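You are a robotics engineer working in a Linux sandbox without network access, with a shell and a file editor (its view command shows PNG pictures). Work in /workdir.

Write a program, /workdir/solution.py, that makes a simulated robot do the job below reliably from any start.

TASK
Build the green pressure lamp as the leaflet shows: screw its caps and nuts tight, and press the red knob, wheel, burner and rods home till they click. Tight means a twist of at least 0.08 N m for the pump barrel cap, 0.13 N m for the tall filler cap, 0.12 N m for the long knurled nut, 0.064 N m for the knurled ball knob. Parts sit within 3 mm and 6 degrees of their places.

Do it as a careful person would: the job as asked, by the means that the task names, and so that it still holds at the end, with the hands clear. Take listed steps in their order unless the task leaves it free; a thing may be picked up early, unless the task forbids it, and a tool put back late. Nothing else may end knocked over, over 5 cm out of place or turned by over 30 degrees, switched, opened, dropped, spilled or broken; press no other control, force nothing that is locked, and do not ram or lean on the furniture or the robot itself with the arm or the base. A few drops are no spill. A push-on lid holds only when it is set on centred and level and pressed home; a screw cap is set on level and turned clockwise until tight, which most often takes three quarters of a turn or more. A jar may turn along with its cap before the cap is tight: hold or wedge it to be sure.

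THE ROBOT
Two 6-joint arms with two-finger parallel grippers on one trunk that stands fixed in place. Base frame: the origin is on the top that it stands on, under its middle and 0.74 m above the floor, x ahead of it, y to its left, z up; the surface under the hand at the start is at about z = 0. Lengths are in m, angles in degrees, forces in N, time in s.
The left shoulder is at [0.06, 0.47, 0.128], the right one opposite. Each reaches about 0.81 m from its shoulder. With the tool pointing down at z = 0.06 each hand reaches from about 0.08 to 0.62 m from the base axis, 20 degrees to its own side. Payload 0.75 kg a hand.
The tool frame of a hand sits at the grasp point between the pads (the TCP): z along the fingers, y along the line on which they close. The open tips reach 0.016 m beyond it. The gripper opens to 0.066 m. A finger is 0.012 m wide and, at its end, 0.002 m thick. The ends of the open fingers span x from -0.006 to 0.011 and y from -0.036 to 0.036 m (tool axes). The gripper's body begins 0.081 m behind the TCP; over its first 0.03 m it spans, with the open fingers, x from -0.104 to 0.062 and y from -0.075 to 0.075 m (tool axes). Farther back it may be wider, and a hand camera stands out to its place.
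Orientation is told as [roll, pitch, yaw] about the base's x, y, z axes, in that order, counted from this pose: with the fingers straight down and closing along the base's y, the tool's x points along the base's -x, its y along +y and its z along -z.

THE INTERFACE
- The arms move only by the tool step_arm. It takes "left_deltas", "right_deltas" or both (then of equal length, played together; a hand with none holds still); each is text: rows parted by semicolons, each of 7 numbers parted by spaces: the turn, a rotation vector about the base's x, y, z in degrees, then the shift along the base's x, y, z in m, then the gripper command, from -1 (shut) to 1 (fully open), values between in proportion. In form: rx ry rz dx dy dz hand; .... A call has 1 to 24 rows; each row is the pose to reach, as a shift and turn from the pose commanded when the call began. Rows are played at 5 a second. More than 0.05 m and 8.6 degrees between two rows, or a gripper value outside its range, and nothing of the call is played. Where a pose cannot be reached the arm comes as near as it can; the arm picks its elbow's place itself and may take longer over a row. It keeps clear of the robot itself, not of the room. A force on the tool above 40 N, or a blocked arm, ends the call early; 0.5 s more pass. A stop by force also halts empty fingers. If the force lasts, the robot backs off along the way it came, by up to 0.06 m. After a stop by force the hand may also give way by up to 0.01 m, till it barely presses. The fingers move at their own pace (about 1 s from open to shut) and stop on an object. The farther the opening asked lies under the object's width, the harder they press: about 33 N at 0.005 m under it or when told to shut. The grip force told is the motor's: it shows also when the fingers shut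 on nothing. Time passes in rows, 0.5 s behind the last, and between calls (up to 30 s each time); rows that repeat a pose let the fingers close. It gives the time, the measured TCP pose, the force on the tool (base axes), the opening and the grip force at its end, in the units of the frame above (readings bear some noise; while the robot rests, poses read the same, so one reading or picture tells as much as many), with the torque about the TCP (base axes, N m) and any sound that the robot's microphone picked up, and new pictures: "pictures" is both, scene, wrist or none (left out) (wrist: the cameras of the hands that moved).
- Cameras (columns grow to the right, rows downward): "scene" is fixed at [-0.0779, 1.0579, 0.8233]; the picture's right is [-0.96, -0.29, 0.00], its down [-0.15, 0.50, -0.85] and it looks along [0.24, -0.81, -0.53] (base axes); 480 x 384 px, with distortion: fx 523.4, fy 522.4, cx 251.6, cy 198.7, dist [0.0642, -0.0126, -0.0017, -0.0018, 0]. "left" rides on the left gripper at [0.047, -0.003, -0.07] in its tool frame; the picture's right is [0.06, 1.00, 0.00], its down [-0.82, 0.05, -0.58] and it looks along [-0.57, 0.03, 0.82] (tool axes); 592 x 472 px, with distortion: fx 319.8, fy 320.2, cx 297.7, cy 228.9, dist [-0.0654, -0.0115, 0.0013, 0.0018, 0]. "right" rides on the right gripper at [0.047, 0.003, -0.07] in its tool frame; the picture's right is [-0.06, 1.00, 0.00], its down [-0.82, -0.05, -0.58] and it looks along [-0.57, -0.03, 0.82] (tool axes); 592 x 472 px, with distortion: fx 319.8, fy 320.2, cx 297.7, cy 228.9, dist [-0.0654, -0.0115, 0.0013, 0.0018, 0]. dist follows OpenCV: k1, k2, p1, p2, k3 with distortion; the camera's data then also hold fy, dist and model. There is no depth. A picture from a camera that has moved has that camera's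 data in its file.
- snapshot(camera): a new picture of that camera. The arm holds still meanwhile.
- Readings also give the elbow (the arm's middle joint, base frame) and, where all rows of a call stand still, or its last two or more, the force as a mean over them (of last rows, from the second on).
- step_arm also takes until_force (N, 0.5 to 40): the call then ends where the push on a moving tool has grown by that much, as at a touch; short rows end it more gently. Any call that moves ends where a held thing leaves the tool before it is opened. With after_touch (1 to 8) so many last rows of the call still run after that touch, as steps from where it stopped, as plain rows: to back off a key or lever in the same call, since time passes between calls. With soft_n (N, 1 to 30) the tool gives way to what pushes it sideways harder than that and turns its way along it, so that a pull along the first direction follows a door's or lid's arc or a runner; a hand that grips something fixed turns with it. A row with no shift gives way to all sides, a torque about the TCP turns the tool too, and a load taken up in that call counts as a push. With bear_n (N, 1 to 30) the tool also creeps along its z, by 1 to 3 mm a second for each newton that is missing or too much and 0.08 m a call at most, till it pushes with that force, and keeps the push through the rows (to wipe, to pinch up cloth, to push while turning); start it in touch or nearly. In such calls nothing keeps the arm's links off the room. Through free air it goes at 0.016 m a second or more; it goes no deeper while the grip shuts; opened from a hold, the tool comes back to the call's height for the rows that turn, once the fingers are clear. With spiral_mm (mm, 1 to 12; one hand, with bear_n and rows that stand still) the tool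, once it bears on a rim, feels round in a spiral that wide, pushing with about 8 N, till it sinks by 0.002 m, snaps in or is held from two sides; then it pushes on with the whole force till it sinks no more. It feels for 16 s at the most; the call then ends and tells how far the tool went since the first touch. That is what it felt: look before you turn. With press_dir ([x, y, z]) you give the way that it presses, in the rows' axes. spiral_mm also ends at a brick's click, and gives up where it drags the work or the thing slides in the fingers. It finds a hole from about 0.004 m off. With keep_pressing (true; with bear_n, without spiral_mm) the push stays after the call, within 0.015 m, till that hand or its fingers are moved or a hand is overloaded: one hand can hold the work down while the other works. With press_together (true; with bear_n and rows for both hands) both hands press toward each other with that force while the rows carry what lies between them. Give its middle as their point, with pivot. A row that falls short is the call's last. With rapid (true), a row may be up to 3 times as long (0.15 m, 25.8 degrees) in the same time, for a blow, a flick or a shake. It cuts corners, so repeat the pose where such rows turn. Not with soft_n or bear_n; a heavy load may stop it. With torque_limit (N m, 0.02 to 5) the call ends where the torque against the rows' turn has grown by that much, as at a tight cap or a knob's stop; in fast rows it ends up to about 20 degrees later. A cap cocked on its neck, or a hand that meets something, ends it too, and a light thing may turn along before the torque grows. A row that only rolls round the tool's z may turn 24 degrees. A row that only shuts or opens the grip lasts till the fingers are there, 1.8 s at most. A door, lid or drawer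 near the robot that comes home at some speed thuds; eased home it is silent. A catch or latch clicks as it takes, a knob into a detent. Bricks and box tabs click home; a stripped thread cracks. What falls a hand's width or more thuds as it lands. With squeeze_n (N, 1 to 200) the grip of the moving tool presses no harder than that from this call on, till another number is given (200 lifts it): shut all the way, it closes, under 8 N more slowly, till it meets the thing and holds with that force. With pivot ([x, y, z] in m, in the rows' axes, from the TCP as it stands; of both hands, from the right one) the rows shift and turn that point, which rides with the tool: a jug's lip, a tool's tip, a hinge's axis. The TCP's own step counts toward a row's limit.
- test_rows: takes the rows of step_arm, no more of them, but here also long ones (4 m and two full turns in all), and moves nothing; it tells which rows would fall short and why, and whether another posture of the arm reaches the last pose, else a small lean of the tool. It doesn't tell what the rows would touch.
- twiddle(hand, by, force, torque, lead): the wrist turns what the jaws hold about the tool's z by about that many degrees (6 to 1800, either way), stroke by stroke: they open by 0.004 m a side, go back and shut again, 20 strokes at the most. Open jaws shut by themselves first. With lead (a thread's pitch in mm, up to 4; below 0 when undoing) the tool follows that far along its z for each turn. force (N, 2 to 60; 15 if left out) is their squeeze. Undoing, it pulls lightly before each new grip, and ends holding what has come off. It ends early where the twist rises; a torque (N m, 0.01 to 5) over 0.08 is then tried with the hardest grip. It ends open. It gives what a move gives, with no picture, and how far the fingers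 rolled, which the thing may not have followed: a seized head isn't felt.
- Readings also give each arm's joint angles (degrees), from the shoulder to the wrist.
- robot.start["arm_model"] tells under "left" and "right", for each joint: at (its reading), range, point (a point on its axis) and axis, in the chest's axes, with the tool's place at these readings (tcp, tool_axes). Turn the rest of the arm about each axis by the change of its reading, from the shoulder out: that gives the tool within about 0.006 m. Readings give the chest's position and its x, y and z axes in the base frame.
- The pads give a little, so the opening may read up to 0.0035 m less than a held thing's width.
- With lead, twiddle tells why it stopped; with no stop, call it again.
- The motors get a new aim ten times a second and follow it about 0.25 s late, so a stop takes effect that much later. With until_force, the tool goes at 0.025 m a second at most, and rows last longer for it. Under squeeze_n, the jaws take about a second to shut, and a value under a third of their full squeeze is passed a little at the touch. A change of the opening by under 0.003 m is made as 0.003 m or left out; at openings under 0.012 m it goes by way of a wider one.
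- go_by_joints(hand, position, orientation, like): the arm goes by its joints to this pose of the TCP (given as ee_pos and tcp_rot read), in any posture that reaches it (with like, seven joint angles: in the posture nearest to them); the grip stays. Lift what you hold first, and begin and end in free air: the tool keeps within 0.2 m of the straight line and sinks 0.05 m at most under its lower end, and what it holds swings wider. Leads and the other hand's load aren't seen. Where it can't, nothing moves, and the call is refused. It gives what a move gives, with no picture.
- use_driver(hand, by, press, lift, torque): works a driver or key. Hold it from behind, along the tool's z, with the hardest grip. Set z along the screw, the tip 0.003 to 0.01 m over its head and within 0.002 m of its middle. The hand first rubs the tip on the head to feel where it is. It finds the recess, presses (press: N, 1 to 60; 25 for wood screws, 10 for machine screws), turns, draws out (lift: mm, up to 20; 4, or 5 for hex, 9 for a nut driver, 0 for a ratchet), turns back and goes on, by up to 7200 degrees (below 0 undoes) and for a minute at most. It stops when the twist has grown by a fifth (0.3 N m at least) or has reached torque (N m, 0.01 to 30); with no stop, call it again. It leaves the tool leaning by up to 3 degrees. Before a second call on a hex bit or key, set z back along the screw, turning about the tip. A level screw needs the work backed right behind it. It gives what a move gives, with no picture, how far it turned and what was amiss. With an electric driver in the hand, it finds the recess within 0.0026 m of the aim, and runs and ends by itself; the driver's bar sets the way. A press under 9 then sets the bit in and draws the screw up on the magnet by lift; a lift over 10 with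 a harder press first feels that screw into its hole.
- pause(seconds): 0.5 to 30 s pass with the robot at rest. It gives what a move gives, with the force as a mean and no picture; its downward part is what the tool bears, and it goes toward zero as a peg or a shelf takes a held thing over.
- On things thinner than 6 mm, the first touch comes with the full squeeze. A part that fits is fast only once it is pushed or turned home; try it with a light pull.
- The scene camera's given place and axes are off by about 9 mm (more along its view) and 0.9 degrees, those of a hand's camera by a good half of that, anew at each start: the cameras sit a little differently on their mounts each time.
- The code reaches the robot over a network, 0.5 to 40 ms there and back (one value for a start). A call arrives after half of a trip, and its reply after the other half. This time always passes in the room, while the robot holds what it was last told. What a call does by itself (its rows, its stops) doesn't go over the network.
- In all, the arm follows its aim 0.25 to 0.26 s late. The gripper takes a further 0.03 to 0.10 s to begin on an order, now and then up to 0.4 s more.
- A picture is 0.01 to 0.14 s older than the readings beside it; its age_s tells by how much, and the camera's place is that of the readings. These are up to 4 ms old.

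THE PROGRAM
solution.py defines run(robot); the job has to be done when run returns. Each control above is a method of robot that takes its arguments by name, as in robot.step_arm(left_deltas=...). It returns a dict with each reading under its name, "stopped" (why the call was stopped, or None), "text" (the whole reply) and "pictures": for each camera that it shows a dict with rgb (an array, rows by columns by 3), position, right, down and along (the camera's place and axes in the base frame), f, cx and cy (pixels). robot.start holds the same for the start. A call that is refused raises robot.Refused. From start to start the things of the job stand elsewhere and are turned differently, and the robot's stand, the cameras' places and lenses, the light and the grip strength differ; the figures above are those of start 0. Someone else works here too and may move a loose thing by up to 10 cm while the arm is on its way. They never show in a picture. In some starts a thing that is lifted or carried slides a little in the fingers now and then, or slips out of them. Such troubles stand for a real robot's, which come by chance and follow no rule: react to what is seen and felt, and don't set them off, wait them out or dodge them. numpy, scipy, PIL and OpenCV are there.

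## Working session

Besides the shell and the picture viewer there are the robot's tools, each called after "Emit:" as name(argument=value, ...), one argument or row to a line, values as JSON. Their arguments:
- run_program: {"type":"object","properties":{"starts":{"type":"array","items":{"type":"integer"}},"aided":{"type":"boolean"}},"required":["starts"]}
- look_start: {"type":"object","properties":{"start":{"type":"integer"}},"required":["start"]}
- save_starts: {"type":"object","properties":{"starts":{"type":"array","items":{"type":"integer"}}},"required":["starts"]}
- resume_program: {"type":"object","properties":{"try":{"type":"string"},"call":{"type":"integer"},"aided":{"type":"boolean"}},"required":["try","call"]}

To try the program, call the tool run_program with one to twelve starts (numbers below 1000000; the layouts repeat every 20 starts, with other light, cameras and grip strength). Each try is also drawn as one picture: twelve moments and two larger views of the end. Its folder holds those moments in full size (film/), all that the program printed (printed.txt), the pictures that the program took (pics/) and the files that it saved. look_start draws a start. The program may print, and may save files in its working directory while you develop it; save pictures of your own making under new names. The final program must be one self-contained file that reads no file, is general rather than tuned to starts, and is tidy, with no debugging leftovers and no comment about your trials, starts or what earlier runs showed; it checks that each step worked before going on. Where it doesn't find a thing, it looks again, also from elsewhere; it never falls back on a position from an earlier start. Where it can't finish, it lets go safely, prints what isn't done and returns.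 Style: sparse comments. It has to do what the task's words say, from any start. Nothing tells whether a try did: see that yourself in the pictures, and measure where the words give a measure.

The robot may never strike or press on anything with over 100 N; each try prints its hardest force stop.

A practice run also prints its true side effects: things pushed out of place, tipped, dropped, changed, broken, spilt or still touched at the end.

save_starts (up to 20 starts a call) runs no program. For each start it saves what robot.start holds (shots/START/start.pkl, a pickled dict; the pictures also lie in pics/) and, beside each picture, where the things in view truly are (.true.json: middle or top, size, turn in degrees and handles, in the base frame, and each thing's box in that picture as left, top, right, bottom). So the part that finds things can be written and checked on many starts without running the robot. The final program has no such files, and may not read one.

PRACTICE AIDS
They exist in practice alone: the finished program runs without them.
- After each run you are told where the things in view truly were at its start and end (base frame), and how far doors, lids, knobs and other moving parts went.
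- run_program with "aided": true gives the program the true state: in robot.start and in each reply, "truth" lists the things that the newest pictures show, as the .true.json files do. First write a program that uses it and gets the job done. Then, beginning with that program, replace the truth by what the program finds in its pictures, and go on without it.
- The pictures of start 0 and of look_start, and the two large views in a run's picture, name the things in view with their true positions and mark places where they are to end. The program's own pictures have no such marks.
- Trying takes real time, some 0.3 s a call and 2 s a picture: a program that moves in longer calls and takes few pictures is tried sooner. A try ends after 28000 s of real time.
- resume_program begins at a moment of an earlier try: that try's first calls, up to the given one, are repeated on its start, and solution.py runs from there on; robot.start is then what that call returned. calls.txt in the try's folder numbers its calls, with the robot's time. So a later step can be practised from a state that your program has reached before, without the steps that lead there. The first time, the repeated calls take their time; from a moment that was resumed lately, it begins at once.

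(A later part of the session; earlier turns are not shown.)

```bash
cd /workdir; ls; ls dev runs; wc -l dev/*.py
```

```text
dev
pics
runs
shots
solution.py
start0
dev:
ba.py
ba11.pkl
cams11.pkl
kin.py
lib0.py
measure.py
models0.py
p0_head.py
p1_shapes.py
p3_view.py
sfm.py
sfm11.pkl
sheet.py

runs:
002_start0
003_start0
004_start0
005_start0
005_start11
005_start14
006_start11
   55 dev/ba.py
   23 dev/kin.py
   42 dev/lib0.py
   48 dev/measure.py
   51 dev/models0.py
   82 dev/p0_head.py
  108 dev/p1_shapes.py
  118 dev/p3_view.py
   87 dev/sfm.py
    9 dev/sheet.py
  623 total
```

```bash
cd /workdir/dev; cat p0_head.py p1_shapes.py p3_view.py
```

```text
"""Builds the green pressure lamp with two arms, guided by their hand cameras."""
import itertools

import cv2
import numpy as np
from scipy.spatial import ConvexHull
from scipy.spatial.transform import Rotation

cv2.setNumThreads(1)
MM = 1e-3
DEG = np.pi / 180
X, Y, Z = np.eye(3)
norm = np.linalg.norm


# ---------------------------------------------------------------- poses (4 x 4, metres and radians)

def rot(v):
    return cv2.Rodrigues(np.asarray(v, float))[0]


def rotvec(R):
    return Rotation.from_matrix(R).as_rotvec()


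def frame(t=(0, 0, 0), R=None):
    T = np.eye(4)
    T[:3, 3] = t
    if R is not None:
        T[:3, :3] = R
    return T


def spot(x, y, z, yaw=0.0):
    """A level pose, from millimetres and degrees."""
    return frame(np.array([x, y, z]) * MM, rot(Z * yaw * DEG))


def inv(T):
    return frame(-T[:3, :3].T @ T[:3, 3], T[:3, :3].T)


def apply(T, P):
    return np.asarray(P) @ T[:3, :3].T + T[:3, 3]


def nudge(T, d):
    """T shifted by d[:3] and turned about its own origin by d[3:], in the outer axes."""
    return frame(T[:3, 3] + d[:3], rot(d[3:]) @ T[:3, :3])


def gap(A, B):
    """The nudge that takes B to A."""
    return np.r_[A[:3, 3] - B[:3, 3], rotvec(A[:3, :3] @ B[:3, :3].T)]


def shifted(T, v):
    return frame(T[:3, 3] + v, T[:3, :3])


def unit(v):
    return v / np.maximum(norm(v, axis=-1, keepdims=True), 1e-12)


def heading(angle):
    return np.array([np.cos(angle), np.sin(angle), 0.0])


def swing(a, b):
    """The shortest rotation from direction a to direction b."""
    c = np.cross(a, b)
    return rot(unit(c) * np.arctan2(norm(c), a @ b))


def wrap(a, period=2 * np.pi):
    return (a + period / 2) % period - period / 2


def spread(shift, turn):
    """A covariance, from deviations in millimetres and degrees."""
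    return np.diag(np.r_[np.ones(3) * shift * MM, np.ones(3) * turn * DEG] ** 2)


# ---------------------------------------------------------------- shapes (given in millimetres)

GREY, WOOD, BLOCK, GREEN, BRASS, DARK, RED, STEEL, WHITE, GLASS, HOLE, FINGER, ANY = range(13)


class Lathe:
    """A surface of revolution. A third number in a (radius, height) pair sets the stuff from there on."""

    def __init__(self, stuff, profile, at=(0, 0, 0), axis=Z, holes=()):
        self.stuff = np.array([(stuff := p[2] if len(p) > 2 else stuff) for p in profile])
        self.r, self.z = np.array([p[:2] for p in profile], float).T * MM
        self.T = frame(np.array(at) * MM, swing(Z, unit(np.array(axis, float))))
        self.holes = np.array(holes, float).reshape(-1, 3) * MM
        self.dr, self.dz = np.diff(self.r), np.diff(self.z)
        bend = np.abs(wrap(np.diff(np.arctan2(self.dz, self.dr))))
        sharp = np.r_[True, (bend > 40 * DEG) | (np.diff(self.stuff[:-1]) != 0), True]
        self.rims = np.flatnonzero(sharp & (self.r > 0.5 * MM))
        self.folds = np.flatnonzero(~sharp)
        self.middle = apply(self.T, Z * (self.z.min() + self.z.max()) / 2)
        self.size = np.hypot(self.r.max(), np.ptp(self.z) / 2)

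    def points(self, tags):
        k, a = tags.T
        r, z = (np.interp(k, np.arange(len(v)), v) for v in (self.r, self.z))
        return apply(self.T, np.c_[r * np.cos(a), r * np.sin(a), z])

    def edges(self, eye, pitch):
        """Tags and tangents of points on the rims and on the outline as seen from eye."""
        eye = apply(inv(self.T), eye)
        far, toward = np.hypot(eye[0], eye[1]) + 1e-9, np.arctan2(eye[1], eye[0])
        flat = np.abs(self.dz) < 1e-9
        graze = (self.r[:-1] * self.dz + (eye[2] - self.z[:-1]) * self.dr) / (far * np.where(flat, 1e-12, self.dz))
        graze = np.arccos(np.clip(graze, -1, 1))
        tags, ways = [np.zeros((0, 2))], [np.zeros((0, 3))]
        for k in (*self.rims, *self.folds):
            a = np.linspace(-np.pi, np.pi, max(10, int(6.3 * self.r[k] / pitch)), endpoint=False)
            if k in self.folds:
                facing = [(np.abs(a) < graze[j]) == (self.dz[j] > -1e-9) for j in (k - 1, k)]
                a = a[facing[0] != facing[1]]
            a = a + toward
            tags.append(np.c_[np.full(len(a), k), a])
            ways.append(np.c_[-np.sin(a), np.cos(a), 0 * a])
        for k in np.flatnonzero((graze > 0) & (graze < np.pi)):
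            n = int(np.hypot(self.dr[k], self.dz[k]) / pitch + 0.6)
            for a in (toward - graze[k], toward + graze[k]):
                tags.append(np.c_[k + (np.arange(n) + 0.5) / max(n, 1), np.full(n, a)])
                ways.append(np.tile(unit(self.dr[k] * heading(a) + self.dz[k] * Z), (n, 1)))
        return np.vstack(tags), np.vstack(ways) @ self.T[:3, :3].T

    def hit(self, eye, rays):
        o, d = apply(inv(self.T), eye), rays @ self.T[:3, :3]
        flat = np.abs(self.dz) < 1e-9
        slope = self.dr / np.where(flat, 1, self.dz)
        r0, dz = self.r[:-1] + slope * (o[2] - self.z[:-1]), d[:, 2:]
        across, ahead = 1 - dz ** 2, d[:, :2] @ o[:2, None]
        a, b = across - (slope * dz) ** 2, ahead - r0 * slope * dz
        with np.errstate(all='ignore'):
            root = np.sqrt(b * b - a * (o[:2] @ o[:2] - r0 ** 2))
            t = np.where(flat, (self.z[:-1] - o[2]) / dz, np.stack([(-b - root) / a, (-b + root) / a]))
            r = np.sqrt(o[:2] @ o[:2] + 2 * t * ahead + t * t * across)
            s = np.where(flat, (r - self.r[:-1]) / self.dr, (o[2] + t * dz - self.z[:-1]) / self.dz)
            t = np.where((s >= 0) & (s <= 1) & (t > 0), t, np.inf)
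            for x, y, radius in self.holes:
                t[np.hypot(o[0] + t * d[:, :1] - x, o[1] + t * d[:, 1:2] - y) < radius] = np.inf
        t = t.min(0)
        return t.min(1), self.stuff[t.argmin(1)]


class Hull:
    """A convex solid."""

    def __init__(self, stuff, corners):
        self.stuff, self.corners = np.array([stuff]), np.array(corners, float) * MM
        hull = ConvexHull(self.corners)
        self.planes = hull.equations
        self.lines = np.array([np.delete(hull.simplices[i], k) for i, k in np.ndindex(hull.neighbors.shape)
                               if i < hull.neighbors[i, k]
                               and self.planes[i, :3] @ self.planes[hull.neighbors[i, k], :3] < 0.95])
        self.middle = (self.corners.min(0) + self.corners.max(0)) / 2
        self.size = norm(self.corners - self.middle, axis=1).max()

    def points(self, tags):
        a, b = (self.corners[tags[:, k].astype(int)] for k in (0, 1))
        return a + (b - a) * tags[:, 2:]

    def edges(self, eye, pitch):
        way = self.corners[self.lines[:, 1]] - self.corners[self.lines[:, 0]]
        n = np.clip(norm(way, axis=1) / pitch, 1, 70).astype(int)
        along = np.concatenate([(np.arange(k) + 0.5) / k for k in n])
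        return np.c_[np.repeat(self.lines, n, 0), along], np.repeat(unit(way), n, 0)

    def hit(self, eye, rays):
        rate = rays @ self.planes[:, :3].T + 1e-12
        t = -(self.planes[:, :3] @ eye + self.planes[:, 3]) / rate
        enter, leave = np.where(rate < 0, t, 0).max(1), np.where(rate > 0, t, np.inf).min(1)
        return np.where((enter < leave) & (enter > 0), enter, np.inf), np.repeat(self.stuff, len(rays))


def box(stuff, x, y, z0, z1, length, width, yaw=0.0):
    corners = itertools.product((-length / 2, length / 2), (-width / 2, width / 2), (z0, z1))
    return Hull(stuff, np.array(list(corners)) @ rot(Z * yaw * DEG).T + [x, y, 0])


def holder(x, y, radius, side=30.0, top=26.0):
    """A wooden block with a socket in it."""
    return [box(BLOCK, x, y, 12, top, side, side), Lathe(ANY, [(radius, top + 0.05), (0, top + 0.05)], (x, y, 0))]


# ---------------------------------------------------------------- pictures

class Thing:
    """A rigid body with its estimated pose and that pose's covariance, in the board's frame."""

    def __init__(self, name, shapes, T=None, cov=None):
        self.name, self.shapes, self.T, self.cov = name, shapes, T, cov
        self.middles = np.array([s.middle for s in shapes])
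        self.sizes = np.array([s.size for s in shapes])


def cast(things, eye, rays, through=(GLASS,)):
    """Distance, stuff and owner of what each ray meets first."""
    depth, stuff, owner = np.full(len(rays), np.inf), np.full(len(rays), GREY), np.full(len(rays), -1)
    for i, thing in enumerate(things):
        o, d = apply(inv(thing.T), eye), rays @ thing.T[:3, :3]
        to = thing.middles - o
        along = to @ d.T
        near = ((to * to).sum(1) - thing.sizes ** 2)[:, None] < along * np.maximum(along, 0)
        for shape, mask in zip(thing.shapes, near):
            k = np.flatnonzero(mask)
            if len(k) and shape.stuff[0] not in through:
                t, m = shape.hit(o, d[k])
                front = t < depth[k]
                depth[k[front]], stuff[k[front]], owner[k[front]] = t[front], m[front], i
    return depth, stuff, owner


class View:
    """One picture. Points in it are given in ideal pixels: undistorted, from the optical axis."""

    def __init__(self, picture, T):
        self.T = T
        self.f, self.fy = picture['f'], picture.get('fy', picture['f'])
        self.centre = picture['cx'], picture['cy']
        self.dist = np.array(picture.get('dist', np.zeros(5)), float).tolist()
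        self.rgb = cv2.GaussianBlur(picture['rgb'].astype(np.float32), (0, 0), 0.6)

    def pixels(self, uv):
        x, y = (np.asarray(uv[..., k] / self.f, np.float32).clip(-1.3, 1.3) for k in (0, 1))
        k1, k2, p1, p2, k3 = self.dist
        s = x * x + y * y
        radial = 1 + s * (k1 + s * (k2 + s * k3))
        return (self.centre[0] + self.f * (x * radial + 2 * p1 * x * y + p2 * (s + 2 * x * x)),
                self.centre[1] + self.fy * (y * radial + 2 * p2 * x * y + p1 * (s + 2 * y * y)))

    def sample(self, image, uv):
        return cv2.remap(image, *self.pixels(uv), cv2.INTER_LINEAR, borderMode=cv2.BORDER_REPLICATE)

    def within(self, uv, margin=4):
        u, v = self.pixels(uv)
        h, w = self.rgb.shape[:2]
        return (u > margin) & (u < w - 1 - margin) & (v > margin) & (v < h - 1 - margin)

    def project(self, P):
        c = (P - self.T[:3, 3]) @ self.T[:3, :3]
        return self.f * c[..., :2] / np.maximum(c[..., 2:], 1e-4)

    def rays(self, uv):
        return unit(np.c_[uv, np.full(len(uv), self.f)]) @ self.T[:3, :3].T

    def slopes(self, P):
        """How the pixels of the points change as the points move: (n, 2, 3)."""
        c = (P - self.T[:3, 3]) @ self.T[:3, :3]
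        J = np.zeros((len(P), 2, 3))
        J[:, 0, 0] = J[:, 1, 1] = 1
        J[:, :, 2] = -c[:, :2] / c[:, 2:]
        return self.f / c[:, 2, None, None] * J @ self.T[:3, :3].T


class Edges:
    """The points of the things' edges that a view should show, with the stuff on their two sides."""

    def __init__(self, view, things, scene, step=5.0):
        eye = view.T[:3, 3]
        P, ways, owner, kind = [np.zeros((0, 3))], [np.zeros((0, 3))], [[]], [[]]
        self.source = []
        for i, thing in enumerate(things):
            local = apply(inv(thing.T), eye)
            to = apply(thing.T, thing.middles) - eye
            far = norm(to, axis=1)
            for shape, d, ahead in zip(thing.shapes, far, to @ view.T[:3, 2]):
                if ahead + shape.size > 0.6 * (d - shape.size):
                    tags, way = shape.edges(local, step * max(d, 0.06) / view.f)
                    self.source.append((thing, shape, tags))
                    P.append(apply(thing.T, shape.points(tags)))
                    ways.append(way @ thing.T[:3, :3].T)
                    owner.append(np.full(len(tags), i))
                    kind.append(np.full(len(tags), shape.stuff[0]))
        P, ways, owner, kind = np.vstack(P), np.vstack(ways), np.concatenate(owner), np.concatenate(kind)
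        k = np.flatnonzero(view.within(view.project(P)) & ((P - eye) @ view.T[:3, 2] > 0.02))
        k = k[cast(scene, eye, unit(P[k] - eye))[0] > norm(P[k] - eye, axis=1) - 0.8 * MM]
        uv, tangent = view.project(P[k]), unit(np.einsum('nij,nj->ni', view.slopes(P[k]), ways[k]))
        normal = tangent[:, ::-1] * [1, -1]
        depth, stuff, _ = (v.reshape(2, -1) for v in cast(scene, eye, view.rays(np.r_[uv - 1.6 * normal, uv + 1.6 * normal])))
        keep = ((stuff == FINGER).any(0) == (kind[k] == FINGER)) & (stuff != FINGER).any(0)
        self.index = k[keep]
        self.P, self.owner = P[self.index], owner[self.index].astype(int)
        self.uv, self.normal, self.stuff = uv[keep], normal[keep], stuff[:, keep]
        self.kind = kind[self.index].astype(int)


OPPONENT = np.array([[0.33, 0.34, 0.33], [1.1, -1.1, 0], [0.5, 0.5, -1.0]], np.float32)


def crossings(view, edges, reach, count=3):
    """Offsets along the normals at which the picture has edges, and how well each suits."""
    s = np.arange(-reach - 2, reach + 3.0)
    line = view.sample(view.rgb, edges.uv[:, None] + s[:, None] * edges.normal[:, None]) @ OPPONENT.T
    step = norm(line[:, 2:] - line[:, :-2], axis=2)
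    a, b, c = step[:, :-2], step[:, 1:-1], step[:, 2:]
    contrast = b / (line[:, :-4, 0] + line[:, 4:, 0] + 80)
    merit = ((b >= a) & (b > c)) * contrast ** 2 / (contrast ** 2 + 0.06 ** 2)
    offset = s[2:-2] + 0.5 * (a - c) / np.minimum(a - 2 * b + c, -1e-6)
    best = np.argsort(-merit * (1 - 0.5 * np.abs(s[2:-2]) / reach), 1)[:, :count]
    merit = np.take_along_axis(merit, best, 1)
    return np.where(merit > 0, np.take_along_axis(offset, best, 1), 0), merit
```

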